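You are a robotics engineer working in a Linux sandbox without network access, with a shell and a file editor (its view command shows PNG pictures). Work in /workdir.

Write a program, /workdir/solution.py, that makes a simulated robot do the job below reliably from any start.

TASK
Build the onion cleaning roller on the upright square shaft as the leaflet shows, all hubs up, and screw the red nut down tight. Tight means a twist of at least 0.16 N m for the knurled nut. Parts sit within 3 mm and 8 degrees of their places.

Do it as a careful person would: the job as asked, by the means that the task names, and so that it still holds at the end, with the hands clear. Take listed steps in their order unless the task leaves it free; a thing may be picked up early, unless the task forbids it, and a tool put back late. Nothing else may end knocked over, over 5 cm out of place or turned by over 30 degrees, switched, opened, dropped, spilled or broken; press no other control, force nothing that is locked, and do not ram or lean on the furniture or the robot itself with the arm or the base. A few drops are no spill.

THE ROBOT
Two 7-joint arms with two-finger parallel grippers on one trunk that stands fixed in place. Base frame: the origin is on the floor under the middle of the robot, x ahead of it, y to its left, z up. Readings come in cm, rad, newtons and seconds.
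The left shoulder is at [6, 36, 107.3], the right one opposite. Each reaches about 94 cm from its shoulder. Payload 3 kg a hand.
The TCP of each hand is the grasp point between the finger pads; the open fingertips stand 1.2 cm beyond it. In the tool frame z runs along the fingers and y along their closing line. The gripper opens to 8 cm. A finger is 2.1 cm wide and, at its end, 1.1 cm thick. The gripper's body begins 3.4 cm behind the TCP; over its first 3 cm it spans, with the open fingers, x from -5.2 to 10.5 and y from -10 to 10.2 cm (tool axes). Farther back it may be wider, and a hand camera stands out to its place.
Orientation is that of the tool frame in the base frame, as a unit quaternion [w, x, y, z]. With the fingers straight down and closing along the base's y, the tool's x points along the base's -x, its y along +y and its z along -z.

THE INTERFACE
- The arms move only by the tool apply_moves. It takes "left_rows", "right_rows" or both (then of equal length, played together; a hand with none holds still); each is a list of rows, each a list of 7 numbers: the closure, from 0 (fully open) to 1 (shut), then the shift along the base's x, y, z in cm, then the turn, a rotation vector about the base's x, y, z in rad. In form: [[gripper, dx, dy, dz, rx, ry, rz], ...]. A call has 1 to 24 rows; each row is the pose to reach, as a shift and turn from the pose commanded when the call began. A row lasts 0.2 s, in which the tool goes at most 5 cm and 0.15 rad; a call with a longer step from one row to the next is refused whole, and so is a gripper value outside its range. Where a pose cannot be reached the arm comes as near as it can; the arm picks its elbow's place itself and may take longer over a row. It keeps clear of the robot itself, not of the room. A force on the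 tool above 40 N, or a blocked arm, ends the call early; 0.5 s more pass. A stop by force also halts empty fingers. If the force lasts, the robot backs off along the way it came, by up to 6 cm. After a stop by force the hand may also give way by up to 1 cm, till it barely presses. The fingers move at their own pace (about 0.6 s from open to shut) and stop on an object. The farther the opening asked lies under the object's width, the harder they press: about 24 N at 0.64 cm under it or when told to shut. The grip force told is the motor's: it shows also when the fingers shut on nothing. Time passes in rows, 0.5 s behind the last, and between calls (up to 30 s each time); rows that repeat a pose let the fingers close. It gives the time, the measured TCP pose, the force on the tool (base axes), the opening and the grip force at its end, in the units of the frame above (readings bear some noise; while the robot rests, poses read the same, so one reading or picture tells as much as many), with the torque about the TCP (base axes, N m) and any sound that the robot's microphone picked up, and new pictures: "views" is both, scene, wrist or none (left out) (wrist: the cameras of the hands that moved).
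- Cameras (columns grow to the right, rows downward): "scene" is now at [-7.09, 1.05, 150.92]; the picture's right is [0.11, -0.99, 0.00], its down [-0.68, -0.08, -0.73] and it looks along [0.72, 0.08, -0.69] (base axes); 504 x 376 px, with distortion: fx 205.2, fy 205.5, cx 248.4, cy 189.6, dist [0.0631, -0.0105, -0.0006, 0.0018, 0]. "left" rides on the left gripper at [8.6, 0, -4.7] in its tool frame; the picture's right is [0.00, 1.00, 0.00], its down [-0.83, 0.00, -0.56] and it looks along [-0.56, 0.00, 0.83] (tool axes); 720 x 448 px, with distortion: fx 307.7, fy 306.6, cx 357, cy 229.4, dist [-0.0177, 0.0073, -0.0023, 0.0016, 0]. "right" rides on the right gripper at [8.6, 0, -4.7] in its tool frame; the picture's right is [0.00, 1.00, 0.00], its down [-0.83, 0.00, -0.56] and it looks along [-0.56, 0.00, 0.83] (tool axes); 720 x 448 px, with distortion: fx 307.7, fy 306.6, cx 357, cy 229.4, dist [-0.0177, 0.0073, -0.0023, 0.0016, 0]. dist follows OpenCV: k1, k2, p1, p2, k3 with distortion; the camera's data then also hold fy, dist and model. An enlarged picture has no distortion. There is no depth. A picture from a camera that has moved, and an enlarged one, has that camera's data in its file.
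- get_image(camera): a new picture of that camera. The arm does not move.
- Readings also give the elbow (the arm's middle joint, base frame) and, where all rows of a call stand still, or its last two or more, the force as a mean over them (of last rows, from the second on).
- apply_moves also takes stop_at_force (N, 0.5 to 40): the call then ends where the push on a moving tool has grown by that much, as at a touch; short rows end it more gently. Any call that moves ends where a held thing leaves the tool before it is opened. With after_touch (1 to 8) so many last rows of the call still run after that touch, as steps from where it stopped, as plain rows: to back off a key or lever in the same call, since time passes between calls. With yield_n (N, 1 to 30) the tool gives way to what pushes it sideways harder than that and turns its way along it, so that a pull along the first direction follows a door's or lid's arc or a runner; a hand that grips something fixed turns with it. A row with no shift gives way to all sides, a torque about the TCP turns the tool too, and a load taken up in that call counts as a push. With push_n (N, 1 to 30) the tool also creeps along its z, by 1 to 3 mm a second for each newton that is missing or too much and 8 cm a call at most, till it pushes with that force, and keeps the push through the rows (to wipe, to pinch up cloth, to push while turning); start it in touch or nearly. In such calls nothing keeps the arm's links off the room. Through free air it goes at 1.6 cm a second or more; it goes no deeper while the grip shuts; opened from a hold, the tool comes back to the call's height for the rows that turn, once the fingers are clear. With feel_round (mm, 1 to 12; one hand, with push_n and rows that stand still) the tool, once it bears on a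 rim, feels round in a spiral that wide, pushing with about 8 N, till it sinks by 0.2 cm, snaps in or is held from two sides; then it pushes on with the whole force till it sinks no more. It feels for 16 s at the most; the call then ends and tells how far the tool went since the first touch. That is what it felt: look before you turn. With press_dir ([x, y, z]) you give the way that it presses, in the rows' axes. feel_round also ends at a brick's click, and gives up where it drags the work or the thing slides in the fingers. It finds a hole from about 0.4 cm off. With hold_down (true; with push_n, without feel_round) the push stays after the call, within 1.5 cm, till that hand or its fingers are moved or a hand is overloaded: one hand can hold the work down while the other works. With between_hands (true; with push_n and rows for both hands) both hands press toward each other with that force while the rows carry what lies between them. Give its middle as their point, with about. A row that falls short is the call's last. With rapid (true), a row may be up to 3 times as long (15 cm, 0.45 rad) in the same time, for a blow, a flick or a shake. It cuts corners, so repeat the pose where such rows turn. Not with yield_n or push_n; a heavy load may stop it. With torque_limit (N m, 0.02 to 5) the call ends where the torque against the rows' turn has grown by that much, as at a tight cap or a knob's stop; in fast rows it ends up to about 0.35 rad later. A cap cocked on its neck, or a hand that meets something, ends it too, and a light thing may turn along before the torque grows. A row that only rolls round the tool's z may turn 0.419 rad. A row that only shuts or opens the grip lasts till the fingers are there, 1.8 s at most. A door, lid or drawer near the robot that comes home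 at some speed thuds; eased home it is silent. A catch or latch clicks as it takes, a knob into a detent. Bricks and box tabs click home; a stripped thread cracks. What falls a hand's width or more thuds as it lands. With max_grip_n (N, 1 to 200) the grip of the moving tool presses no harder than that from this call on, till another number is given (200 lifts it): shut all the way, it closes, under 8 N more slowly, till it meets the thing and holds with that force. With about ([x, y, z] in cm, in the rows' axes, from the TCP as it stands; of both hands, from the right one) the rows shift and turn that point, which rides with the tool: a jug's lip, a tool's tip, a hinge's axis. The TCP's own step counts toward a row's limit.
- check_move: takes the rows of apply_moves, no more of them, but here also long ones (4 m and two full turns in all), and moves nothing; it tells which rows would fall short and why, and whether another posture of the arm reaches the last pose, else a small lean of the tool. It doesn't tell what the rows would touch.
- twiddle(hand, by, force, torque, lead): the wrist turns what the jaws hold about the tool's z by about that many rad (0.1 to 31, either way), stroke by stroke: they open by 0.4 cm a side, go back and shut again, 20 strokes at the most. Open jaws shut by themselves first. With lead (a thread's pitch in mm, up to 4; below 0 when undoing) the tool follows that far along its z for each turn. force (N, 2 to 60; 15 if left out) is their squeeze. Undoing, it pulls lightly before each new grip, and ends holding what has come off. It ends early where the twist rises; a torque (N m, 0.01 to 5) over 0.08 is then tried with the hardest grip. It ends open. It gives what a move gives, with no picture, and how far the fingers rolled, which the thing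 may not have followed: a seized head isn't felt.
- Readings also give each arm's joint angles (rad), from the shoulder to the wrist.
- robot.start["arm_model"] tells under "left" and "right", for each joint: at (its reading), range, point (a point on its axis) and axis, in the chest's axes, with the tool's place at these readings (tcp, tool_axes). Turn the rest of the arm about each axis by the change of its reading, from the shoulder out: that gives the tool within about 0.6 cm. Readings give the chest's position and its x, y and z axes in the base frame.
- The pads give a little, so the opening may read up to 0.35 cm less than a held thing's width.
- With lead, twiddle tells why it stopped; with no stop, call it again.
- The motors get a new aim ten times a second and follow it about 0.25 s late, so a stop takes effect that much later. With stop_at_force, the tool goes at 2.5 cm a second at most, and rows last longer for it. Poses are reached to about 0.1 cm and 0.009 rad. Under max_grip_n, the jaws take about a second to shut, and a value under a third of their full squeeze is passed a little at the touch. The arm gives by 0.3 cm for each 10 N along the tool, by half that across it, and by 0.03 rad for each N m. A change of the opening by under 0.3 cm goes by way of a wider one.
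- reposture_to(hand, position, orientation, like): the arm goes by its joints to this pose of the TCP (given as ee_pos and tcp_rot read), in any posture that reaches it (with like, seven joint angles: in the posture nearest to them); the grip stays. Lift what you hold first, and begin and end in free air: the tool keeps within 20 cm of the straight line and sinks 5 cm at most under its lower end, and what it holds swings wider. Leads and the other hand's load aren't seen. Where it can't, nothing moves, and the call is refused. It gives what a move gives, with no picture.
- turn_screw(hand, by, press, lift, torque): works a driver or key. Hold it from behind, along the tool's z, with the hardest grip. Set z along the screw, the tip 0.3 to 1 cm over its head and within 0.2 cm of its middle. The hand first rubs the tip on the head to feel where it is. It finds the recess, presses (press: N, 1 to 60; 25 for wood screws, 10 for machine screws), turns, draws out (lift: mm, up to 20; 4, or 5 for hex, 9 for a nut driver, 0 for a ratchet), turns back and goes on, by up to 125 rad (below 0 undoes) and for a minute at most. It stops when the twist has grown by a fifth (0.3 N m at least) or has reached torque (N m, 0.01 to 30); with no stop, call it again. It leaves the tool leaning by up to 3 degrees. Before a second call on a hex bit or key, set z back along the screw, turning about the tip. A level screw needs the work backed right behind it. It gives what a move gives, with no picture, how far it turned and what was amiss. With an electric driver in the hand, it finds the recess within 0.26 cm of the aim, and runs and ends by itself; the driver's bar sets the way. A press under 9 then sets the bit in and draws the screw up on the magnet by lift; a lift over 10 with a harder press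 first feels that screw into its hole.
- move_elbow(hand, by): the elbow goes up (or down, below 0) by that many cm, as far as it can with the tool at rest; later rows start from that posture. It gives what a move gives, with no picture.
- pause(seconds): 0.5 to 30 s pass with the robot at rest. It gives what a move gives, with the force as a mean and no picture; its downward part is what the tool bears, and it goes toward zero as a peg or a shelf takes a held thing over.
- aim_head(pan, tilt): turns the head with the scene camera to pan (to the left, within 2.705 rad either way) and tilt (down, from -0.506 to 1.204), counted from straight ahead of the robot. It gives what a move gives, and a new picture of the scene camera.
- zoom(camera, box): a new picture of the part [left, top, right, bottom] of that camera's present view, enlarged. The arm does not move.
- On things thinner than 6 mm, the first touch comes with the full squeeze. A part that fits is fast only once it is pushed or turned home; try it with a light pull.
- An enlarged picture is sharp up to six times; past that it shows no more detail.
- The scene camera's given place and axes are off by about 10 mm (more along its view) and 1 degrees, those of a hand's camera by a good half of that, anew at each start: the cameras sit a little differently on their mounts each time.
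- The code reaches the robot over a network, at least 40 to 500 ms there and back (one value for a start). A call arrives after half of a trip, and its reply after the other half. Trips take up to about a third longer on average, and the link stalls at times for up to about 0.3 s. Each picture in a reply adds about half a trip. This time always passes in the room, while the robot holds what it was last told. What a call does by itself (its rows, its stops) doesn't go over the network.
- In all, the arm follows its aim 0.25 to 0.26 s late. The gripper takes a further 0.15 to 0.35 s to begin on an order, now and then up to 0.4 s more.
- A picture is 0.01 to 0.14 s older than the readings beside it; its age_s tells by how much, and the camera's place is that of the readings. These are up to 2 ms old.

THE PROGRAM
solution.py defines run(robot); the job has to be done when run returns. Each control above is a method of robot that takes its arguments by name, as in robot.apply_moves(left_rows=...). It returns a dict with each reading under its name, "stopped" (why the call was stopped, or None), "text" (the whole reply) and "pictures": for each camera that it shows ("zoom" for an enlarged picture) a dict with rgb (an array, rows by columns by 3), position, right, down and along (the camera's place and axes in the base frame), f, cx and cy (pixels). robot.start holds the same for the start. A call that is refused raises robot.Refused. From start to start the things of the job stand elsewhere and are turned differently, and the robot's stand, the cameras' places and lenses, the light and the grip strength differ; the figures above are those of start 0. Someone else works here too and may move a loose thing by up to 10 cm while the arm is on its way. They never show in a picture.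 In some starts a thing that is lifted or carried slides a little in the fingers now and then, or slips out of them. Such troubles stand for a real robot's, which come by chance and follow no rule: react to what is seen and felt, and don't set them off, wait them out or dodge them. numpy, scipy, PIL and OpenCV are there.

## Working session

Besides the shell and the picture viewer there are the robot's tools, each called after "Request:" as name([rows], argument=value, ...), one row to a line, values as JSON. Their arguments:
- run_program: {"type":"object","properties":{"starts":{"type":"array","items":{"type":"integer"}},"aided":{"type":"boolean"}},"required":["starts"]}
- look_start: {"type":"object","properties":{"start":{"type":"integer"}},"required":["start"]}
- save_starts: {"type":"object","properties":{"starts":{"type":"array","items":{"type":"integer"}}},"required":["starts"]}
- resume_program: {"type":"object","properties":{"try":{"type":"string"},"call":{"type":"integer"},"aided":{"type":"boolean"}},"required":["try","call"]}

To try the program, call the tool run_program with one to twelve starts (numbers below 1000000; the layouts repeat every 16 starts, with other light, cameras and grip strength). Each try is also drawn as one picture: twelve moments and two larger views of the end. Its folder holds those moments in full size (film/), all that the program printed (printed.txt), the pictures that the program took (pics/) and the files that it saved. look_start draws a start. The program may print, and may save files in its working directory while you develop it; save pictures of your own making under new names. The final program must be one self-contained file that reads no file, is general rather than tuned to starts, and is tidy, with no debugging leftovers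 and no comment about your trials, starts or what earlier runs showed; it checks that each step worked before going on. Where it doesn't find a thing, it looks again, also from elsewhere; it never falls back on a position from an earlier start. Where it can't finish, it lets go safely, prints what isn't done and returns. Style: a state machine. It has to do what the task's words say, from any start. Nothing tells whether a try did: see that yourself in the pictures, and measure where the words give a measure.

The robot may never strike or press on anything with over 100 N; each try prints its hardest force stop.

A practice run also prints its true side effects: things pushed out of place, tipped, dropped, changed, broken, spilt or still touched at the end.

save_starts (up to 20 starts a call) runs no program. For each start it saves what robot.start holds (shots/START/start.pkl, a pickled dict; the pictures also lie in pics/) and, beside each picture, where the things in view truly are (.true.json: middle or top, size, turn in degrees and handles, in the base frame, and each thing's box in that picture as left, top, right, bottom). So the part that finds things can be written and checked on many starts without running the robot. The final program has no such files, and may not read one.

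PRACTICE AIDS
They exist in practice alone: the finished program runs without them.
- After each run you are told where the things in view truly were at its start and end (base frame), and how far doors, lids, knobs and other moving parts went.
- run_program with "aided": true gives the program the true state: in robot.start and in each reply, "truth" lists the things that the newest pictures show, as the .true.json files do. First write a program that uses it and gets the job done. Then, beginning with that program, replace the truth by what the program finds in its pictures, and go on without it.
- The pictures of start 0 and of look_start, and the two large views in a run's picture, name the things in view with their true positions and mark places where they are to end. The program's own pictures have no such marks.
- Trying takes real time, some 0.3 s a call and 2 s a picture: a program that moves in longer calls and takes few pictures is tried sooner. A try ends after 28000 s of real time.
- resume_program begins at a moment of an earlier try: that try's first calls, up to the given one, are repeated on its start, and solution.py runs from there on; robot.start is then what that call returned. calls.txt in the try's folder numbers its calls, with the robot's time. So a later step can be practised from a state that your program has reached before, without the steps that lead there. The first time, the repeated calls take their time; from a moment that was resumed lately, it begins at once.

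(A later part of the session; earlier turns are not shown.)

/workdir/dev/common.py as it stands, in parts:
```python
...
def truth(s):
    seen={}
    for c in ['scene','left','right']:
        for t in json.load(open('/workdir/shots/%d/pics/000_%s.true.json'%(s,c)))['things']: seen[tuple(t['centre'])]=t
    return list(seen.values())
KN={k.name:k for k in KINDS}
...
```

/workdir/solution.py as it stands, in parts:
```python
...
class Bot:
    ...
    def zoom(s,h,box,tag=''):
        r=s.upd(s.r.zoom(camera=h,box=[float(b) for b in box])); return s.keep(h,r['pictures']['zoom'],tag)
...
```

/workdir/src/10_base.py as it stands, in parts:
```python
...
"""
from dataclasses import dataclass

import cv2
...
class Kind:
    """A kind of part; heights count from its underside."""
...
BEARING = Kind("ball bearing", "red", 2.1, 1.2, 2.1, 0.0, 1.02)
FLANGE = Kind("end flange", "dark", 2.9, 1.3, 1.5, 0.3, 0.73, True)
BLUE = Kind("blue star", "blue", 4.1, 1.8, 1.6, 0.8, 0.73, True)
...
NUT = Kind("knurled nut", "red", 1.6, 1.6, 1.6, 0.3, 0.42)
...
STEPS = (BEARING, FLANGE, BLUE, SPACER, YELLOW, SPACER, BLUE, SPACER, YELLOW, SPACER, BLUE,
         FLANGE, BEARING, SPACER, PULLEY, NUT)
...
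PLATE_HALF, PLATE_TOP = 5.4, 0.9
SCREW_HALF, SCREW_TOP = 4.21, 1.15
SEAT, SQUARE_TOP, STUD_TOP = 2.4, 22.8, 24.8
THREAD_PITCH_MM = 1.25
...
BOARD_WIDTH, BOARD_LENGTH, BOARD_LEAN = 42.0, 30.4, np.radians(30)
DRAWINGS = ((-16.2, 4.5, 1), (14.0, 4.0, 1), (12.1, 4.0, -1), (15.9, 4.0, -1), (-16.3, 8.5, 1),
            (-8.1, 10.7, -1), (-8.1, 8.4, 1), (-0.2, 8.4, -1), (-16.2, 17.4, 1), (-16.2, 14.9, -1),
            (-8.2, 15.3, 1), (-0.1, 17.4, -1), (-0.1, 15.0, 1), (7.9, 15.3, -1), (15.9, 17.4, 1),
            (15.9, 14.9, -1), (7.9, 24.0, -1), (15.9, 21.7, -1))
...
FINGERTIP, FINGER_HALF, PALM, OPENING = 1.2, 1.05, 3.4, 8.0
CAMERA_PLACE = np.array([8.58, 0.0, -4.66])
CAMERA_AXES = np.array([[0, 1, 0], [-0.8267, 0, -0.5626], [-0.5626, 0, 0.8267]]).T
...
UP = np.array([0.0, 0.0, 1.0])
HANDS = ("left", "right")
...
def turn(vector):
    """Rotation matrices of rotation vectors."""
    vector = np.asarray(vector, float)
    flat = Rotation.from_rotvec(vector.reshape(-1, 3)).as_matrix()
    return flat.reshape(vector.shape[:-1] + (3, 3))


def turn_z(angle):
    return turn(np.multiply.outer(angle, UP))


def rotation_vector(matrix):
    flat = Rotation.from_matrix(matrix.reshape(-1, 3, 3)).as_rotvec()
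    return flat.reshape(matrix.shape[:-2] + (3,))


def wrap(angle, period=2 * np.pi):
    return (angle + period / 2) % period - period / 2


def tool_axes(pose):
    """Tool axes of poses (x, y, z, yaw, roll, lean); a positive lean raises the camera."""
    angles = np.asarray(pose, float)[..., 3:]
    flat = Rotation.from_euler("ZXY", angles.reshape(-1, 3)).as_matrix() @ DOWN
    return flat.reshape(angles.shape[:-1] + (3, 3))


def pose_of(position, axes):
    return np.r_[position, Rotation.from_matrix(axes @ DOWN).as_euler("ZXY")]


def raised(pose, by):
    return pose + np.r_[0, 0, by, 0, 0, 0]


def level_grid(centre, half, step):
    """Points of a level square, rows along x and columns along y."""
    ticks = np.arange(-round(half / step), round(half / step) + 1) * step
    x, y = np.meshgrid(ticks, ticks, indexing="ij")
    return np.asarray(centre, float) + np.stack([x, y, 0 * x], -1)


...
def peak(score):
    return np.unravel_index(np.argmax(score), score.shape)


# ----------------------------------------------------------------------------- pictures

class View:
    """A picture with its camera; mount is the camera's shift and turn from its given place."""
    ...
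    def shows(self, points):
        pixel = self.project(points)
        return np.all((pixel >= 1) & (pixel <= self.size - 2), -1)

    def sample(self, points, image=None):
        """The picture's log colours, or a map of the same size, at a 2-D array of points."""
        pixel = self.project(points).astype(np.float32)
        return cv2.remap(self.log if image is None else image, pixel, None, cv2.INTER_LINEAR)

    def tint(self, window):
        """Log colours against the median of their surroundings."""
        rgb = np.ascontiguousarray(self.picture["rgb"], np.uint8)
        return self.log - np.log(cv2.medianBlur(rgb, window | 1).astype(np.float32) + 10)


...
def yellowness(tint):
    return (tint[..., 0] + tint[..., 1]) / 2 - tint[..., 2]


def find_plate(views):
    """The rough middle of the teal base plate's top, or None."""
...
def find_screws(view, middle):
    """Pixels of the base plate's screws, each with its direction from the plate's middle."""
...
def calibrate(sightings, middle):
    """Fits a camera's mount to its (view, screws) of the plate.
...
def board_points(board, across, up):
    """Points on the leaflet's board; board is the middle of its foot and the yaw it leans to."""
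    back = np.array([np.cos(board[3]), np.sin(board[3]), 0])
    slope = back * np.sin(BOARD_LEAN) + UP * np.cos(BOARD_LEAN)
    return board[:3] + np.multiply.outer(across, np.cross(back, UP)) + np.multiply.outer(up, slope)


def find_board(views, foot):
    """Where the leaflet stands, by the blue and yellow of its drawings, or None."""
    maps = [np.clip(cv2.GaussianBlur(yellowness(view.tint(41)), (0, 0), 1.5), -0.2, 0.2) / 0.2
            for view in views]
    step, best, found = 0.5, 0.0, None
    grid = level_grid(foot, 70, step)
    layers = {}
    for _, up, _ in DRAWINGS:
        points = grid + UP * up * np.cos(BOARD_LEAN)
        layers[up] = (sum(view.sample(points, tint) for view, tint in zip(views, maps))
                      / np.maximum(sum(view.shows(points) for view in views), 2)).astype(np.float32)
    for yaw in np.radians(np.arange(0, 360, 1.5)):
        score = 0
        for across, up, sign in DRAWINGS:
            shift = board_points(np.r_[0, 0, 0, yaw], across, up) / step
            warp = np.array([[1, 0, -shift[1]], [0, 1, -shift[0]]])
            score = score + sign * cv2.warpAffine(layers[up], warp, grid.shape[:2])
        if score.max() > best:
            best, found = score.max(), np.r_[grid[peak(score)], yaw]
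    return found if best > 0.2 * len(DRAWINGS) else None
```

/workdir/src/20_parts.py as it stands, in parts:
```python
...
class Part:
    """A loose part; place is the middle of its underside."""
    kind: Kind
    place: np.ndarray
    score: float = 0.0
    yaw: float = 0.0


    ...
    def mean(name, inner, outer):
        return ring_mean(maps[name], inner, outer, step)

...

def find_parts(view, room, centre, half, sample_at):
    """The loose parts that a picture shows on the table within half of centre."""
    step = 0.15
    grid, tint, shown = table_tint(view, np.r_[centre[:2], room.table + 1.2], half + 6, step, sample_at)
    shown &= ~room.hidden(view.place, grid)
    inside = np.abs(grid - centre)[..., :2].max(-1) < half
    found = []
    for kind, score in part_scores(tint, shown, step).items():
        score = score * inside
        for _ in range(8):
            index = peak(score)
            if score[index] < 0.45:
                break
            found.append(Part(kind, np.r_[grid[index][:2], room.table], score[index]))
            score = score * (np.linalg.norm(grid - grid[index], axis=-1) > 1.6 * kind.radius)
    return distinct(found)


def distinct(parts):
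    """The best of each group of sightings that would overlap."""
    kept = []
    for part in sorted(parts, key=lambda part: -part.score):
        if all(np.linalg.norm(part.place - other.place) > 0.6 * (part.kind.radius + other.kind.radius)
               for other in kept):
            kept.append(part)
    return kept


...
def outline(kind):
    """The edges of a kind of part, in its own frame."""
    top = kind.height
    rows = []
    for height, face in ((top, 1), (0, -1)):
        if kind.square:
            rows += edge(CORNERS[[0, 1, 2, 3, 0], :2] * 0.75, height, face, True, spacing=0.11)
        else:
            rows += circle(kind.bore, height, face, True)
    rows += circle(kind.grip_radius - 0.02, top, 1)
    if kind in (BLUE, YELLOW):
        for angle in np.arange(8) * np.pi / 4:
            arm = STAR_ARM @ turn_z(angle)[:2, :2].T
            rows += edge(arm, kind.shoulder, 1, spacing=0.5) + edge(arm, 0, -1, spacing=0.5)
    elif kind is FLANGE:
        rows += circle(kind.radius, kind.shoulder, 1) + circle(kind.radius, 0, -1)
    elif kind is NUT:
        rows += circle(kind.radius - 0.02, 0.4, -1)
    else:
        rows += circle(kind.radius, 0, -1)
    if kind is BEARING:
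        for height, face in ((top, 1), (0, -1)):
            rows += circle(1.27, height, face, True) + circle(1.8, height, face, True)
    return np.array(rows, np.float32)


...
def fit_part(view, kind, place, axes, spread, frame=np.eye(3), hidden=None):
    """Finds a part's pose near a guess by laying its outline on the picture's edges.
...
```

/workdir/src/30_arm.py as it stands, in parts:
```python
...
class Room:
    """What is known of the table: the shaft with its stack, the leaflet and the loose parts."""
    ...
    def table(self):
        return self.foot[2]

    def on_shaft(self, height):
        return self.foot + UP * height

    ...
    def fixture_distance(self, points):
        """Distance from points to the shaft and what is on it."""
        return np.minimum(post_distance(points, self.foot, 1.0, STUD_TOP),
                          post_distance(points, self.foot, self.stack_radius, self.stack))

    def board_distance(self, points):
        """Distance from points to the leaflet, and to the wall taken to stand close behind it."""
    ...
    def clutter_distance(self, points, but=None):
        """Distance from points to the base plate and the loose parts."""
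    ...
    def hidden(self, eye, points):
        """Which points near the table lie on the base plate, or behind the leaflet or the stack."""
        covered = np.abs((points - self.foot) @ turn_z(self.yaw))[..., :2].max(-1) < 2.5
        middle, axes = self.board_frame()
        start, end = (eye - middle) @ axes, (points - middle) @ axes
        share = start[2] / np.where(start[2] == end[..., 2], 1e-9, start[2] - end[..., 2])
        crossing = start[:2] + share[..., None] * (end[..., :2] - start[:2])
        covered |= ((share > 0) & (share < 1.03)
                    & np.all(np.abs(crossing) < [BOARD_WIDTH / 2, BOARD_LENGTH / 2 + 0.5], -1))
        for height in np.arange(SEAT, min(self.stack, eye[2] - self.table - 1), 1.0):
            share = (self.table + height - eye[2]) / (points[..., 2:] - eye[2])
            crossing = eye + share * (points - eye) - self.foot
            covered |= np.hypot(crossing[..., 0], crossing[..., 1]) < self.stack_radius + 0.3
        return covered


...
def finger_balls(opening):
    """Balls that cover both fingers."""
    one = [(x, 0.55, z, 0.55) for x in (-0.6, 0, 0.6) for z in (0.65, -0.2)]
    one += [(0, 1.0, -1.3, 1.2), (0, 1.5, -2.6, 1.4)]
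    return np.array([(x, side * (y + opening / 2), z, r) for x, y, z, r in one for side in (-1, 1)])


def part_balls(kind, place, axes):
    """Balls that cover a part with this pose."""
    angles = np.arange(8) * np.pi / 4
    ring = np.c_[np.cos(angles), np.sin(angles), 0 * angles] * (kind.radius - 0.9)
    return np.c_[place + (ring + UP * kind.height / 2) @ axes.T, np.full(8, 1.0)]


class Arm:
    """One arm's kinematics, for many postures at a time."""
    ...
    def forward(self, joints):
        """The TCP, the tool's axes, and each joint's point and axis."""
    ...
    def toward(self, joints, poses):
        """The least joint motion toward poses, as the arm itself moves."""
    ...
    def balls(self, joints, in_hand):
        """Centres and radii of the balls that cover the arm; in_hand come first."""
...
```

View /workdir/v/a.png

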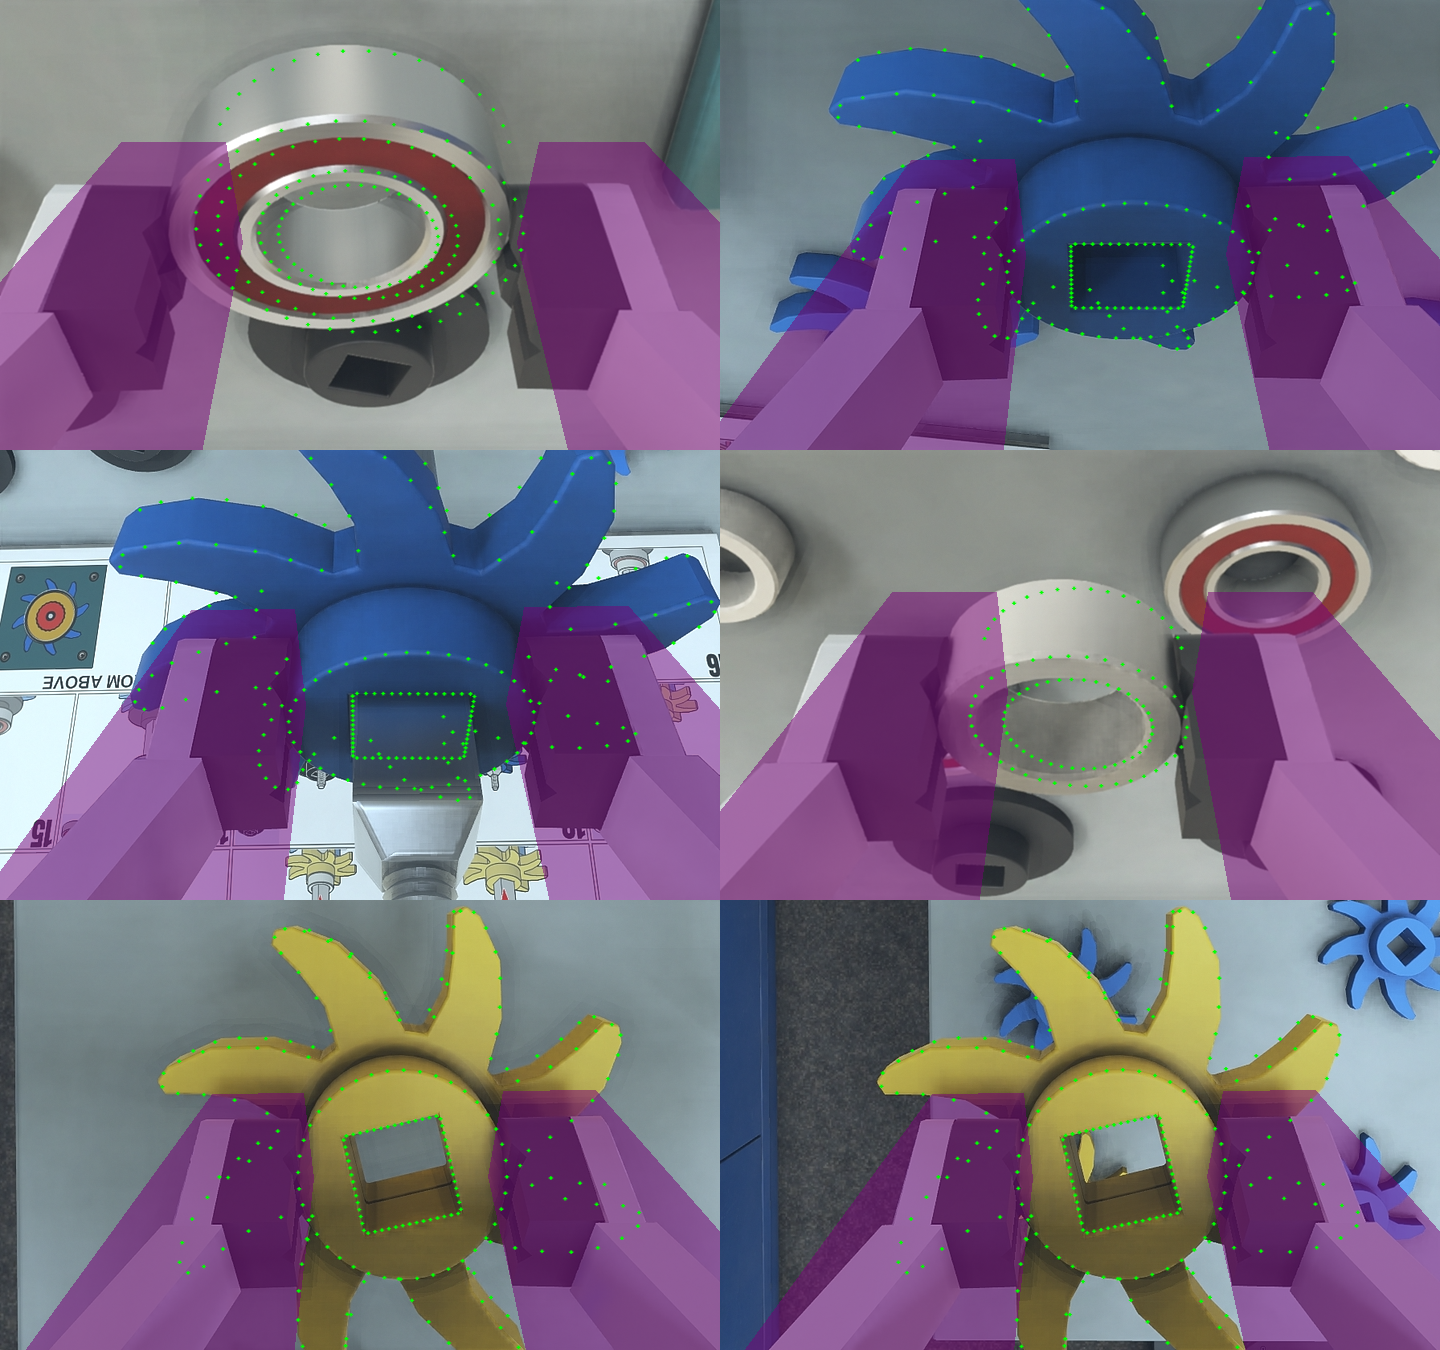

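```bash
cd /workdir && cat > src/40_plan.py <<'E'
# ----------------------------------------------------------------------------- planning

TRAVEL = STUD_TOP + 5.5     # the TCP's height over the table when it crosses the shaft
HOVER = 7.0                 # how far the hand stands off a part while it looks at it
FINGER_GAP = 0.7            # between each open finger and the part
LEANS = (0.0, 0.2, 0.4, 0.6)


def leg(start, end, stride, swing):
    """Evenly spaced poses from start, left out, to end, with steps of at most stride and swing."""
    change = end - start
    steps = max(np.linalg.norm(change[..., :3], axis=-1).max() / stride,
                np.linalg.norm(change[..., 3:], axis=-1).max() / swing, 1)
    return [start + change * share for share in np.linspace(0, 1, int(np.ceil(steps)) + 1)[1:]]


def backed_off(poses, by):
    """Poses drawn back along the tool's own axis."""
    shift = tool_axes(poses)[..., 2] * by
    return poses - np.concatenate([shift, 0 * shift], -1)


def aloft(poses, height):
    """Poses lifted straight up to a height, where they lie under it."""
    lifted = np.array(poses, float)
    lifted[..., 2] = np.maximum(lifted[..., 2], height)
    return lifted


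def grip_poses(kind, place, yaws, leans):
    """Poses that hold a part by the fingertips, with their lowest corners just over its shoulder."""
    poses = np.c_[np.zeros((len(yaws), 3)), yaws, 0 * yaws, leans]
    across = -0.9 * leans
    height = max(kind.shoulder + 0.15, 0.25) + (FINGER_HALF - np.abs(across)) * np.abs(np.sin(leans))
    tip = np.c_[across, 0 * across, FINGERTIP + 0 * across]
    poses[:, :3] = place + np.outer(height, UP) - np.einsum("nij,nj->ni", tool_axes(poses), tip)
    return poses


def pairs(first, second):
    return tuple(grid.ravel() for grid in np.meshgrid(first, second))


class Rehearsal:
    """Plays many ways of one arm in thought, and drops those that are tight or out of reach."""

    def __init__(self, hand, room, idle, costs):
        self.arm, self.room, self.idle = hand.arm, room, idle
        self.costs = np.array(costs, float)
        self.alive = np.arange(len(self.costs))
        self.joints = np.tile(hand.joints, (len(self.costs), 1))
        self.ways = [np.tile(hand.pose, (len(self.costs), 1))]
        self.least = np.full(len(self.costs), 1.5)

    def clearance(self, joints, in_hand, part, on_shaft):
        """The least room to spare round the arm; part is the one that it may touch."""
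        centres, radii = self.arm.balls(joints, in_hand)
        room, bulk = self.room, np.arange(len(radii)) >= len(in_hand)
        height = centres[..., 2] - room.table
        spare = np.minimum(room.board_distance(centres) - 1.2, np.where(bulk, height - 1.0, np.inf))
        spare = np.minimum(spare, np.linalg.norm(centres - self.idle, axis=-1) - 17)
        if not on_shaft:
            spare = np.minimum(spare, room.fixture_distance(centres) - 0.8)
        low = height - radii < 4
        spare[low] = np.minimum(spare[low], room.clutter_distance(centres[low], part) - 0.25)
        return (spare - radii).min(1)

    def go(self, poses, in_hand, part=None, on_shaft=False):
        """Adds a straight leg to each way. A way that begins tight may go on while it eases."""
        start, end = self.ways[-1], np.broadcast_to(poses, self.ways[-1].shape)
        self.ways.append(end)
        if not len(self.alive):
            return self
        fresh = len(self.ways) <= 3
        for step in leg(start, end, 3.5, 0.25) if np.abs(end - start).max() > 1e-6 else []:
            before, target = self.joints[self.alive], step[self.alive]
            joints = self.arm.toward(self.arm.toward(before, target), target)
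            spare = self.clearance(joints, in_hand, part, on_shaft)
            slack = self.arm.slack(joints, target)
            self.joints[self.alive] = joints
            self.costs[self.alive] += np.linalg.norm(joints - before, axis=1) * 0.15
            self.least[self.alive] = np.minimum(self.least[self.alive], np.minimum(spare, slack * 6))
            self.alive = self.alive[(spare > -0.7 * fresh) & (slack > -0.1 * fresh)]
            if not len(self.alive):
                break
        return self

    def travel(self, poses, in_hand, part=None):
        """Adds a way to poses: straight where they are near, else over the shaft's height."""
        start, height = self.ways[-1], self.room.table + TRAVEL
        near = (np.linalg.norm((poses - start) * [1, 1, 1, 8, 8, 8], axis=-1) < 5)[:, None]
        self.go(np.where(near, start, aloft(start, height)), in_hand, part)
        self.go(np.where(near, start, aloft(poses, height)), in_hand, part)
        return self.go(poses, in_hand, part)

    def best(self):
        """The cheapest way's cost, index and waypoints, or None."""
        if not len(self.alive):
            return None
        costs = (self.costs - self.least)[self.alive]
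        index = self.alive[np.argmin(costs)]
        return costs.min(), index, [poses[index] for poses in self.ways[1:]]
E
cat > src/50_hand.py <<'E'
# ----------------------------------------------------------------------------- one hand

class Hand:
    """Moves one hand and takes its pictures."""

    def __init__(self, robot, name):
        self.robot, self.name = robot, name
        self.arm = Arm(robot.start, name)
        self.mount = np.zeros(6)
        self.shaft = None       # the shaft's foot and yaw as this hand's camera measured them
        self.closure = 0.0
        self.pose = np.zeros(6)
        self.read(robot.start)

    def locate(self, position, axes):
        pose = pose_of(position, axes)
        pose[3] = self.pose[3] + wrap(pose[3] - self.pose[3])
        self.pose = pose

    def read(self, reply):
        w, x, y, z = reply[f"{self.name}_tcp_rot"]
        self.locate(reply[f"{self.name}_ee_pos"], Rotation.from_quat([x, y, z, w]).as_matrix())
        self.joints = np.array(reply[f"{self.name}_joint angles"], float)
        self.opening = reply[f"{self.name}_gripper_width"]
        self.force = np.array(reply[f"{self.name}_wrist_force"], float)
        return reply

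    def yaws(self, step):
        """Yaws that span the range of the wrist's last joint."""
        sense = np.sign(self.arm.forward(self.joints[None])[3][0, 6, 2])
        middle = round(sense * (self.arm.limits[6].mean() - self.joints[6]) / step)
        return self.pose[3] + step * (middle + np.arange(-round(3.6 / step), round(3.6 / step) + 1))

    def play(self, poses, **options):
        poses = np.array(poses)
        turns = rotation_vector(tool_axes(poses) @ tool_axes(self.pose).T)
        rows = np.c_[np.full(len(poses), self.closure), poses[:, :3] - self.pose[:3], turns]
        return self.read(self.robot.apply_moves(**{f"{self.name}_rows": rows.tolist()}, **options))

    def follow(self, waypoints, stride=4.0, **options):
        """Goes through the waypoints in straight legs; tells whether it got to the last one."""
        left = [pose for pose, before in zip(waypoints, [self.pose, *waypoints])
                if np.abs(pose - before).max() > 0.002]
        while left:
            poses = []
            while left and len(poses) < 20:
                steps = leg(poses[-1] if poses else self.pose, left[0], stride, 0.135)
                if len(poses) + len(steps) <= 20:
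                    steps.append(left.pop(0))
                poses = (poses + steps)[:20]
            if self.play(poses, **options)["stopped"] or np.linalg.norm((self.pose - poses[-1])[:3]) > 1:
                return False
        return True

    def aim_fingers(self, opening):
        """Sets the opening for the moves that follow."""
        self.closure = float(np.clip(1 - opening / OPENING, 0, 1))

    def set_fingers(self, opening):
        self.aim_fingers(opening)
        self.play([self.pose])

    def view(self, picture):
        view = View(picture, self.mount)
        self.locate(*view.tool())
        return view

    def look(self):
        return self.view(self.robot.get_image(camera=self.name)["pictures"][self.name])

    def look_close(self, point, span):
        """An enlarged picture that shows span cm, top to bottom, round a point."""
        lens = self.robot.start["pictures"][self.name]
        size = np.array(np.shape(lens["rgb"])[1::-1])
        local = ((point - self.pose[:3]) @ tool_axes(self.pose) - CAMERA_PLACE) @ CAMERA_AXES
        local = (local - self.mount[:3]) @ turn(self.mount[3:])
        half = np.clip(span / 2 * lens["f"] / local[2], 38, size[1] / 2 - 2) * np.array([1.6, 1])
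        middle = np.clip(local[:2] / local[2] * lens["f"] + [lens["cx"], lens["cy"]], half, size - half)
        box = np.r_[middle - half, middle + half].tolist()
        return self.view(self.robot.zoom(camera=self.name, box=box)["pictures"]["zoom"])
E
cat > src/60_job.py <<'E'
# ----------------------------------------------------------------------------- the job

class State(Enum):
    FIND_SHAFT = auto()
    SURVEY = auto()
    APPROACH = auto()
    GRIP = auto()
    CARRY = auto()
    THREAD = auto()
    SCREW = auto()
    CHECK = auto()
    DONE = auto()


class Stuck(Exception):
    """The job cannot go on."""


class Job:
    """The state machine; each state is the method of its name and returns the next state."""

    def __init__(self, robot):
        self.robot = robot
        self.hands = [Hand(robot, name) for name in HANDS]
        self.hand = None
        self.room = None
        self.step = 0
        self.tries = Counter()
        self.part = None
        self.grip_pose = None
        self.held = None        # the held part's place and axes in the tool frame

    def run(self):
        state = State.FIND_SHAFT
        while state is not State.DONE:
            self.tries[state] += 1
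            if self.tries[state] > 10:
                raise Stuck(f"{state.name.lower()} failed again and again")
            state = getattr(self, state.name.lower())()

    @property
    def kind(self):
        return STEPS[self.step]

    @property
    def seat(self):
        return SEAT + sum(kind.height for kind in STEPS[:self.step])

    # ------------------------------------------------------------------ moving about

    def rest_pose(self, hand):
        return np.r_[hand.arm.shoulder[:2] + [38, 0], self.room.table + TRAVEL + 12, 0, 0, 0]

    def rehearse(self, hand, costs):
        other = self.hands[1 - self.hands.index(hand)]
        return Rehearsal(hand, self.room, self.rest_pose(other)[:3] + 10 * UP, costs)

    def reach(self, poses, costs):
        """Takes the empty hand to the best of these poses; tells whether it got there."""
        plan = self.rehearse(self.hand, costs).travel(poses, finger_balls(OPENING)).best()
        return plan is not None and self.hand.follow(plan[2])

    def rest(self, hand):
        pose = self.rest_pose(hand)
        pose[3] = min(hand.yaws(0.1), key=lambda yaw: abs(wrap(yaw)))
        hand.follow([aloft(hand.pose, self.room.table + TRAVEL), pose])

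    def use(self, hand):
        """Makes this the working hand, with the other at rest and its camera calibrated."""
        if hand is not self.hand:
            self.rest(self.hands[1 - self.hands.index(hand)])
            self.hand = hand
        if hand.shaft is None:
            self.calibrate_camera()
        self.room.foot, self.room.yaw = hand.shaft

    def nearest_hand(self, point):
        return min(self.hands, key=lambda hand: np.linalg.norm(hand.arm.shoulder - point))

    def calibrate_camera(self):
        hand, room, sightings = self.hand, self.room, []
        hand.aim_fingers(OPENING)
        middle = room.on_shaft(SCREW_TOP)
        side = hand.arm.inward
        stands = ((0, 0, 6), (-1.2 * side, 0, 4), (0, 0.5, 4), (1.2 * side, 0, 4), (2.3 * side, 0.2, 4),
                  (0.5, -0.2, 2), (-0.6, 0.3, 8), (0.7, 0.4, 8))
        for yaw, lean, over in stands:
            yaws, leans = pairs(hand.yaws(0.2), (-0.2, 0, 0.2, 0.5))
            poses = np.c_[np.tile(middle + UP * (TRAVEL + over), (len(yaws), 1)), yaws, 0 * yaws, leans]
            if not self.reach(poses, 5 * np.abs(wrap(yaws - yaw)) + 8 * np.abs(leans - lean)):
                continue
            view = hand.look_close(middle, 19 if len(sightings) < 3 else 16)
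            screws = find_screws(view, middle)
            if len(screws) >= 3:
                sightings.append((view, screws))
            if len(sightings) >= 3:
                hand.mount, middle, yaw, misfit = calibrate(sightings, middle)
                if len(sightings) >= 5 and misfit < 1:
                    hand.shaft = middle - UP * SCREW_TOP, yaw
                    return
        raise Stuck(f"the {hand.name} camera could not measure the shaft's base plate")

    def look_down_at(self, point, height):
        """A picture of the table round a point, from as straight above as the arm allows."""
        hand = self.hand
        yaws, leans = pairs(hand.yaws(0.3), (0.0, 0.3, 0.6))
        poses = np.c_[np.zeros((len(yaws), 3)), yaws, 0 * yaws, leans]
        axes = tool_axes(poses)
        along = axes @ CAMERA_AXES[:, 2]
        poses[:, :3] = point + along * height / along[:, 2:] - axes @ CAMERA_PLACE
        self.reach(poses, -4 * leans)
        return hand.look()

    # ------------------------------------------------------------------ the states

    def find_shaft(self):
        views = [View(picture) for picture in self.robot.start["pictures"].values()]
        plate = find_plate(views)
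        if plate is None:
            raise Stuck("the shaft is not in sight")
        self.room = Room(plate - UP * PLATE_TOP)
        self.room.board = find_board(views, self.room.foot)
        if self.room.board is None:
            raise Stuck("the leaflet is not in sight")
        self.use(self.nearest_hand(plate))
        return State.SURVEY

    def survey(self):
        room, seen, views = self.room, [], []
        back = np.array([np.cos(room.board[3]), np.sin(room.board[3]), 0])
        spots = [room.foot + 8 * back + side * 20 * np.cross(back, UP) for side in (-1, 0, 1)]
        for spot in sorted(spots, key=lambda spot: self.nearest_hand(spot) is not self.hand):
            self.use(self.nearest_hand(spot))
            view = self.look_down_at(spot, 42)
            views.append(view)
            seen += find_parts(view, room, spot, 32, room.foot, self.hand.opening)
        room.parts = distinct(seen)
        room.board = find_board(views, room.foot, room.board)
        return State.APPROACH

    def plan_grip(self, hand, part):
        kind = part.kind
        yaws, leans = pairs(hand.yaws(0.2), LEANS[:1] if kind is NUT else LEANS)
        poses = grip_poses(kind, part.place, yaws, leans)
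        fingers = finger_balls(2 * (kind.grip_radius + FINGER_GAP))
        rehearsal = self.rehearse(hand, 3 * leans).travel(backed_off(poses, HOVER), fingers)
        return rehearsal.go(poses, fingers, part).best()

    def approach(self):
        """Chooses a part and a way to grip it, goes over it and measures it."""
        room, kind = self.room, self.kind
        parts = sorted((part for part in room.parts if part.kind is kind),
                       key=lambda part: np.linalg.norm(part.place - room.foot))
        options = [(hand, part) for part in parts for hand in sorted(
            self.hands, key=lambda hand: np.linalg.norm(hand.arm.shoulder - part.place))]
        for hand, part in options:
            if self.plan_grip(hand, part):
                break
        else:
            return State.SURVEY
        self.use(hand)
        plan = self.plan_grip(hand, part)
        if plan is None:
            return State.APPROACH
        hand.aim_fingers(2 * (kind.grip_radius + FINGER_GAP))
        if not hand.follow(plan[2][:-1]):
            return State.APPROACH
        view = hand.look()
        seen = find_parts(view, room, part.place, 9, part.place, hand.opening)
        room.parts.remove(part)
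        room.parts = distinct(seen, room.parts)
        same = [other for other in seen if other.kind is kind
                and np.linalg.norm(other.place - part.place) < 1.5]
        if not same:
            return State.APPROACH
        self.part = same[0]
        place, axes, score = fit_part(view, kind, self.part.place, np.eye(3),
                                      (0.6, 0.6, 0, 0, 0, np.pi / 4), hidden=view.fingers(hand.opening))
        self.part.place, self.part.axes = place, axes
        self.grip_pose = plan[2][-1] + np.r_[place - part.place, 0, 0, 0]
        return State.GRIP if np.linalg.norm(place - part.place) < 0.8 else State.APPROACH

    def grip(self):
        hand, part, kind = self.hand, self.part, self.kind
        down = (hand.follow([backed_off(self.grip_pose, 2.4)])
                and hand.follow([self.grip_pose], stride=0.4, stop_at_force=6))
        if down:
            hand.set_fingers(0)
        if not (down and self.holds()):
            hand.set_fingers(2 * (kind.grip_radius + FINGER_GAP))
            hand.follow([backed_off(self.grip_pose, HOVER)])
            return State.APPROACH
        axes = tool_axes(hand.pose)
        self.held = (part.place - hand.pose[:3]) @ axes * [1, 0, 1], axes.T @ part.axes
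        self.room.parts.remove(part)
        hand.follow([backed_off(self.grip_pose, HOVER / 2)])
        return State.CARRY

    def holds(self):
        return abs(self.hand.opening - 2 * self.kind.grip_radius + 0.12) < 0.3

    def shaft_poses(self, yaws, height):
        """Poses that hold the part upright on the shaft's axis, turned by yaws, at a height."""
        place, axes = self.held
        tools = turn_z(yaws) @ axes.T
        poses = np.array([pose_of(self.room.on_shaft(height) - tool @ place, tool) for tool in tools])
        return poses

    def plan_threading(self):
        hand, kind = self.hand, self.kind
        step = np.pi / 2 if kind.square else np.pi / 8
        poses = self.shaft_poses(self.room.yaw + np.arange(0, 2 * np.pi - 0.01, step), STUD_TOP + 2)
        poses[:, 3] = hand.pose[3] + wrap(poses[:, 3] - hand.pose[3])
        poses = np.concatenate([poses + [0, 0, 0, turns * 2 * np.pi, 0, 0] for turns in (-1, 0, 1)])
        poses = poses[np.abs(poses[:, 3] - hand.yaws(0.1).mean()) < 3.7]
        in_hand = np.r_[finger_balls(hand.opening), part_balls(kind, *self.held)]
        rehearsal = self.rehearse(hand, 0.2 * np.abs(poses[:, 3] - hand.pose[3])).travel(poses, in_hand)
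        return rehearsal.go(raised(poses, -6.5), in_hand, on_shaft=True).best()

    def measure_held(self):
        hand, (place, axes) = self.hand, self.held
        tool = tool_axes(hand.pose)
        view = hand.look_close(hand.pose[:3] + tool @ (place + axes[:, 2]), 7.5)
        tcp, tool = view.tool()
        place, axes, score = fit_part(view, self.kind, tcp + tool @ place, tool @ axes,
                                      (0.6, 0.15, 0.6, 0.03, 0.2, 0.3), tool, view.fingers(hand.opening))
        self.held = (place - tcp) @ tool, tool.T @ axes

    def carry(self):
        hand = self.hand
        plan = self.plan_threading()
        if plan is None:
            raise Stuck("no way to the shaft")
        arrived = hand.follow(plan[2][:-1])
        if not self.holds():
            self.held = None
            return State.SURVEY
        if not arrived:
            return State.CARRY
        self.measure_held()
        plan = self.plan_threading()
        if plan is None or np.abs((plan[2][-2] - hand.pose) * [1, 1, 1, 5, 5, 5]).max() > 0.5:
            return State.CARRY
        self.over_shaft = plan[2][-2]
        return State.SCREW if self.kind is NUT else State.THREAD

    def held_height(self):
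        """The height of the held part's underside over the table."""
        return (self.hand.pose[:3] + tool_axes(self.hand.pose) @ self.held[0])[2] - self.room.table

    def lower_to(self, height, stride, force):
        return self.hand.follow([raised(self.over_shaft, height - STUD_TOP - 2)], stride,
                                stop_at_force=force)

    def thread(self):
        hand, kind, (place, axes) = self.hand, self.kind, self.held
        palm = (PALM + place[2] - 0.6) / -axes[2, 2]
        release = max(self.seat + 0.1, STUD_TOP - palm, SQUARE_TOP - kind.height - 1.2)
        hand.follow([raised(self.over_shaft, -1.2)])
        if self.lower_to(SQUARE_TOP + 0.8, 0.5, 6):
            self.lower_to(release, 0.25, 8)
        if not self.holds() or self.held_height() < max(release + 0.3, SQUARE_TOP - 0.8):
            hand.set_fingers(2 * (kind.grip_radius + FINGER_GAP))
            self.held = None
            return State.CHECK
        hand.follow([self.over_shaft], stride=1.0)
        return State.CARRY

    def screw(self):
        hand = self.hand
        hand.follow([raised(self.over_shaft, -1.2)])
        self.lower_to(self.seat, 0.12, 3)
        print("nut at", self.held_height(), hand.force)
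        for _ in range(5):
            reply = hand.read(self.robot.twiddle(hand=hand.name, by=31, lead=THREAD_PITCH_MM, torque=0.3))
            print(self.held_height(), reply["stopped"], reply["text"][:600])
            if reply["stopped"]:
                break
        self.held = None
        hand.set_fingers(2 * (NUT.grip_radius + FINGER_GAP))
        return State.CHECK

    def check(self):
        hand, room, kind = self.hand, self.room, self.kind
        hand.follow([aloft(hand.pose, room.table + TRAVEL + 1)])
        view = hand.look_close(room.on_shaft(self.seat + kind.height), 11)
        fit_part(view, kind, room.on_shaft(self.seat), turn_z(room.yaw), (0.1, 0.1, 1.0, 0, 0, 0.03),
                 hidden=view.fingers(hand.opening))
        self.step += 1
        self.tries.clear()
        room.stack = self.seat
        room.stack_radius = max(room.stack_radius, kind.radius)
        if self.step < len(STEPS):
            return State.APPROACH
        self.rest(hand)
        return State.DONE


def run(robot):
    job = Job(robot)
    try:
        job.run()
    except Stuck as reason:
        print("Not done:", reason, job.step)
E
python3 - <<'E'
p='/workdir/src/10_base.py'; s=open(p).read()
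s=s.replace('from dataclasses import dataclass\n','from collections import Counter\nfrom dataclasses import dataclass\nfrom enum import Enum, auto\n')
s=s.replace('FLANGE = Kind("end flange", "dark", 2.9, 1.3, 1.5, 0.3, 0.73, True)','FLANGE = Kind("end flange", "dark", 2.9, 1.3, 1.58, 0.3, 0.73, True)')
old=s[s.index('def find_board'):]
new='''def find_board(views, foot, near=None):
    """Where the leaflet stands, by the blue and yellow of its drawings; near is an earlier guess."""
    maps = [np.clip(cv2.GaussianBlur(yellowness(view.tint(41)), (0, 0), 1.5), -0.2, 0.2) / 0.2
            for view in views]
    if near is None:
        step, grid, yaws = 0.5, level_grid(foot, 70, 0.5), np.radians(np.arange(0, 360, 1.5))
    else:
        step, grid = 0.25, level_grid(np.r_[near[:2], foot[2]], 30, 0.25)
        yaws = near[3] + np.radians(np.arange(-6, 6.1, 0.75))
    layers = {}
    for _, up, _ in DRAWINGS:
        points = grid + UP * up * np.cos(BOARD_LEAN)
        layers[up] = (sum(view.sample(points, tint) for view, tint in zip(views, maps))
                      / np.maximum(sum(view.shows(points) for view in views), 2)).astype(np.float32)
    best, found = 0.2 * len(DRAWINGS), near
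    for yaw in yaws:
        score = 0
        for across, up, sign in DRAWINGS:
            shift = board_points(np.r_[0, 0, 0, yaw], across, up) / step
            warp = np.array([[1, 0, -shift[1]], [0, 1, -shift[0]]])
            score = score + sign * cv2.warpAffine(layers[up], warp, grid.shape[:2])
        if score.max() > best:
            best, found = score.max(), np.r_[grid[peak(score)], yaw]
    return found
'''
s=s.replace(old,new)
open(p,'w').write(s)

p='/workdir/src/20_parts.py'; s=open(p).read()
s=s.replace('    yaw: float = 0.0\n','    axes: np.ndarray = None\n')
s=s.replace('def find_parts(view, room, centre, half, sample_at):','def find_parts(view, room, centre, half, sample_at, opening):')
s=s.replace('''    shown &= ~room.hidden(view.place, grid)
''','''    shown &= ~room.hidden(view.place, grid) & (view.sample(grid, np.uint8(view.fingers(opening))) == 0)
''')
s=s.replace('if score[index] < 0.45:','if score[index] < 0.62:')
s=s.replace('''def distinct(parts):
    """The best of each group of sightings that would overlap."""
    kept = []
    for part in sorted(parts, key=lambda part: -part.score):
''','''def distinct(parts, older=()):
    """The best of each group of sightings that would overlap; older ones give way to all others."""
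    kept = []
    for part in [*sorted(parts, key=lambda part: -part.score), *older]:
''')
s=s.replace('''STAR_ARM @ turn_z(angle)[:2, :2].T''','''STAR_ARM @ turn_z(angle - 0.017)[:2, :2].T''')
open(p,'w').write(s)

p='/workdir/src/30_arm.py'; s=open(p).read()
old=s[s.index('        for height in np.arange(SEAT, min(self.stack'):s.index('        return covered')]
new='''        for height in np.arange(SEAT, min(STUD_TOP + 0.5, eye[2] - self.table - 1), 0.7):
            share = (self.table + height - eye[2]) / (points[..., 2:] - eye[2])
            crossing = eye + share * (points - eye) - self.foot
            radius = self.stack_radius + 0.3 if height < self.stack else 1.0
            covered |= np.hypot(crossing[..., 0], crossing[..., 1]) < radius
'''
s=s.replace(old,new)
open(p,'w').write(s)
E
cat > dev/debug.py <<'E'


# ---- DEBUG ----
import pickle as _pk, time as _time, traceback as _tb
np.set_printoptions(precision=2, suppress=True, linewidth=200)
_LOG = []; _TXT = open('log.txt', 'w'); _N = [0]; _T = [0.0]; _JOB = [None]; _TRUTH = [None]
def _say(*a):
    print('%4d %6.1f' % (_N[0], _T[0]), *a, file=_TXT); _TXT.flush()
def _pack(view):
    p = dict(view.picture); p['png'] = cv2.imencode('.jpg', np.asarray(p.pop('rgb'), np.uint8), [1, 96])[1]; return p
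class _Spy:
    def __init__(s, robot): s.r = robot; s.start = robot.start; s.Refused = robot.Refused
    def __getattr__(s, name):
        def call(**kw):
            r = getattr(s.r, name)(**kw); _N[0] += 1; _T[0] = r.get('t', _T[0]) or _T[0]
            if r.get('truth'): _TRUTH[0] = r['truth']
            if name == 'apply_moves':
                h = 'left' if 'left_rows' in kw else 'right'
                _say('   move', h, len(kw[h + '_rows']), {k: v for k, v in kw.items() if 'rows' not in k}, r[h + '_ee_pos'], 'F', r[h + '_wrist_force'], 'w', r[h + '_gripper_width'], 'q', np.array(r[h + '_joint angles']), r['stopped'] or '', r.get('heard') or '')
            elif name not in ('zoom', 'get_image'): _say('  ', name, kw, r['stopped'], r['text'][:400].replace('\n', ' | '))
            return r
        return call
def _wrap(name):
    f = globals()[name]
    def g(*a, **k):
        t = _time.process_time(); r = f(*a, **k); job = _JOB[0]; dt = round(_time.process_time() - t, 1)
        e = dict(f=name, n=_N[0], step=job.step, state=job._state, truth=_TRUTH[0])
        if job.hand: e.update(hand=job.hand.name, mount=job.hand.mount.copy(), opening=job.hand.opening, foot=job.room.foot, yaw=job.room.yaw, board=job.room.board, stack=job.room.stack, stack_radius=job.room.stack_radius)
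        if name == 'fit_part':
            e.update(pic=_pack(a[0]), kind=a[1].name, args=a[2:6], out=r); _LOG.append(e)
            _say('  fit', a[1].name, 'place', r[0], 'moved', r[0] - a[2], 'turn', np.degrees(rotation_vector(r[1] @ a[3].T)), 'score %.2f' % r[2], dt)
        elif name == 'find_parts':
            e.update(pic=_pack(a[0]), args=a[2:], out=[(p.kind.name, p.place, p.score) for p in r]); _LOG.append(e)
            _say('  parts', [(p.kind.name.split()[0], *p.place[:2].round(1).tolist(), round(float(p.score), 2)) for p in r], dt)
        elif name == 'find_screws':
            e.update(pic=_pack(a[0]), args=a[1:], out=r); _LOG.append(e); _say('  screws', len(r))
        else: _say(' ', name, r, dt)
        return r
    globals()[name] = g
for _n in ('fit_part', 'find_parts', 'find_screws', 'calibrate', 'find_board', 'find_plate'): _wrap(_n)
def _state(name):
    f = getattr(Job, name)
    def g(self, *a):
        _JOB[0] = self; self._state = name; _say(name.upper(), self.step, STEPS[min(self.step, 15)].name); return f(self, *a)
    setattr(Job, name, g)
for _s in State:
    if hasattr(Job, _s.name.lower()): _state(_s.name.lower())
_best = Rehearsal.best
def _b(self):
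    r = _best(self); _say('   plan', len(self.alive), '/', len(self.costs), r and (round(r[0], 2), round(self.least[r[1]], 2), r[2][-1])); return r
Rehearsal.best = _b
_run = run
def run(robot):
    t = _time.time()
    try: _run(_Spy(robot))
    except Exception: _tb.print_exc(); _say(_tb.format_exc())
    finally:
        _pk.dump(_LOG, open('log.pkl', 'wb')); print('calls', _N[0], 'sim', _T[0], 'real', round(_time.time() - t), 'cpu', round(_time.process_time()))
E
cat > build.sh <<'E'
#!/bin/sh
# build.sh [final]
cd /workdir
python3 - "$1" <<'P'
import sys, glob
s='\n\n'.join(open(f).read().rstrip('\n')+'\n' for f in sorted(glob.glob('src/*.py')))
if sys.argv[1]!='final': s+=open('dev/debug.py').read()
if sys.argv[1] not in ('final',''): s+=open(sys.argv[1]).read()
open('solution.py','w').write(s); compile(s,'solution.py','exec'); print(len(s.splitlines()),'lines')
P
E
chmod +x build.sh && ./build.sh
cat > dev/t4.py <<'E'
from common import *
L=pickle.load(open('/workdir/dev/layouts.pkl','rb'))
class R: pass
for s in map(int,sys.argv[1:]):
    r=R(); r.start=start(s); job=Job(r); P,B=L[s]; P=P.copy(); P[2]=74; B=B.copy(); B[2]=74
    room=job.room=Room(P); room.board=B
    room.parts=[Part(KN[t['name']],np.r_[t['centre'][:2],74.]) for t in truth(s)]
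    line=[]; t0=time.time()
    for step,kind in enumerate(STEPS):
        job.step=step; room.stack=job.seat; room.stack_radius=4.1 if step>2 else 2.9
        parts=sorted((p for p in room.parts if p.kind is kind),key=lambda p:np.linalg.norm(p.place-room.foot))
        if not parts: line.append('(%s unseen)'%kind.name); continue
        p=parts[0]; res=None
        for h in sorted(job.hands,key=lambda h:np.linalg.norm(h.arm.shoulder-p.place)):
            res=job.plan_grip(h,p)
            if res: break
        line.append('%s%s:%.1f/%.1f'%(h.name[0],p.place[:2].round().astype(int).tolist(),res[2][-1][3],res[2][-1][5]) if res else '**FAIL %s %s**'%(kind.name,p.place[:2]))
        room.parts.remove(p)
    print(s,round(time.time()-t0),' '.join(line),flush=True)
E
cd dev && timeout 500 python3 t4.py 0 9 14
```

```text
1224 lines
0 4 r[69, -6]:0.8/0.0 r[78, -7]:0.4/0.0 l[62, 18]:0.0/0.0 r[62, -7]:0.4/0.0 l[63, 34]:0.2/0.0 r[64, -14]:0.4/0.0 l[77, 15]:-2.6/0.2 r[60, -20]:0.2/0.0 l[90, 32]:2.2/0.6 r[67, -22]:0.2/0.0 l[74, 34]:0.2/0.0 r[80, -17]:0.2/0.0 r[72, -17]:0.2/0.0 r[63, -27]:0.0/0.0 r[86, -28]:3.4/0.2 r[76, -28]:0.0/0.0
9 4 r[70, -7]:1.2/0.0 r[80, -4]:-1.8/0.6 l[81, 7]:1.8/0.6 r[60, -8]:0.6/0.0 l[63, 28]:0.2/0.0 r[60, -14]:0.2/0.0 l[62, 17]:-0.2/0.0 r[63, -20]:0.2/0.0 l[92, 34]:-3.4/0.4 r[76, -23]:0.2/0.0 l[75, 30]:0.2/0.0 r[78, -13]:0.2/0.0 r[69, -16]:0.2/0.0 r[61, -28]:0.0/0.0 r[86, -26]:3.0/0.2 r[74, -30]:0.0/0.0
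14 4 r[63, -31]:-1.2/0.0 r[54, -25]:0.2/0.0 r[78, -14]:-0.8/0.2 r[54, -15]:2.0/0.2 **FAIL yellow star [ 90.2 -11.4]** r[48, -11]:0.6/0.0 r[81, -29]:-1.4/0.2 r[41, -8]:0.8/0.0 **FAIL yellow star [ 92.8 -43.6]** r[37, -18]:0.4/0.2 **FAIL blue star [ 91.9 -25.3]** r[44, -27]:0.6/0.0 r[44, -18]:0.6/0.0 r[32, -11]:0.8/0.2 **FAIL drive pulley [ 33.9 -38.4]** **FAIL knurled nut [ 36.  -25.7]**
```

Request:
run_program(starts=[0], aided=true)

```text
start 0: the program ran to its end; ended at 188 s after 96 calls; force stops 0; side effects: star bearing0 is still touched; picture: runs/007_start0/film.png
truly, at the start (base frame, cm): ball bearing middle [69.4, -6.5, 74.6], turned -62.0 degrees; end flange middle [78.1, -7.4, 74.6], turned -111.0 degrees; blue star middle [62.5, 18.1, 74.9], turned -75.0 degrees; white spacer middle [62.4, -7.1, 74.5], turned -69.0 degrees; yellow star middle [63.0, 34.5, 74.9], turned -83.0 degrees; white spacer middle [63.8, -14.0, 74.5], turned -104.0 degrees; blue star middle [74.4, 34.0, 74.9], turned -77.0 degrees; white spacer middle [59.9, -19.5, 74.5], turned -85.0 degrees; yellow star middle [90.0, 32.0, 74.9], turned -78.0 degrees; white spacer middle [62.6, -27.0, 74.5], turned -94.0 degrees; blue star middle [77.3, 15.4, 74.9], turned -49.0 degrees; end flange middle [79.9, -16.9, 74.6], turned -96.0 degrees; ball bearing middle [72.1, -17.4, 74.6], turned -86.0 degrees; white spacer middle [66.7, -21.5, 74.5], turned -89.0 degrees; drive pulley middle [86.4, -28.0, 74.8], turned -63.0 degrees; knurled nut middle [76.0, -28.2, 74.8], turned 94.0 degrees
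truly, at the end (base frame, cm): ball bearing middle [66.9, 4.1, 101.5], turned -17.0 degrees; end flange middle [78.1, -7.4, 74.6], turned -111.0 degrees; blue star middle [62.5, 18.1, 74.9], turned -75.0 degrees; white spacer middle [62.4, -7.1, 74.5], turned -69.0 degrees; yellow star middle [63.0, 34.5, 74.9], turned -83.0 degrees; white spacer middle [63.8, -14.0, 74.5], turned -104.0 degrees; blue star middle [74.4, 34.0, 74.9], turned -77.0 degrees; white spacer middle [59.9, -19.5, 74.5], turned -85.0 degrees; yellow star middle [90.0, 32.0, 74.9], turned -78.0 degrees; white spacer middle [62.6, -27.0, 74.5], turned -94.0 degrees; blue star middle [77.3, 15.4, 74.9], turned -49.0 degrees; end flange middle [79.9, -16.9, 74.6], turned -96.0 degrees; ball bearing middle [72.1, -17.4, 74.6], turned -86.0 degrees; white spacer middle [66.7, -21.5, 74.5], turned -89.0 degrees; drive pulley middle [86.4, -28.0, 74.8], turned -63.0 degrees; knurled nut middle [76.0, -28.2, 74.8], turned 94.0 degrees
Not done: carry failed again and again 0
calls 96 sim 188.1 real 237 cpu 43
```

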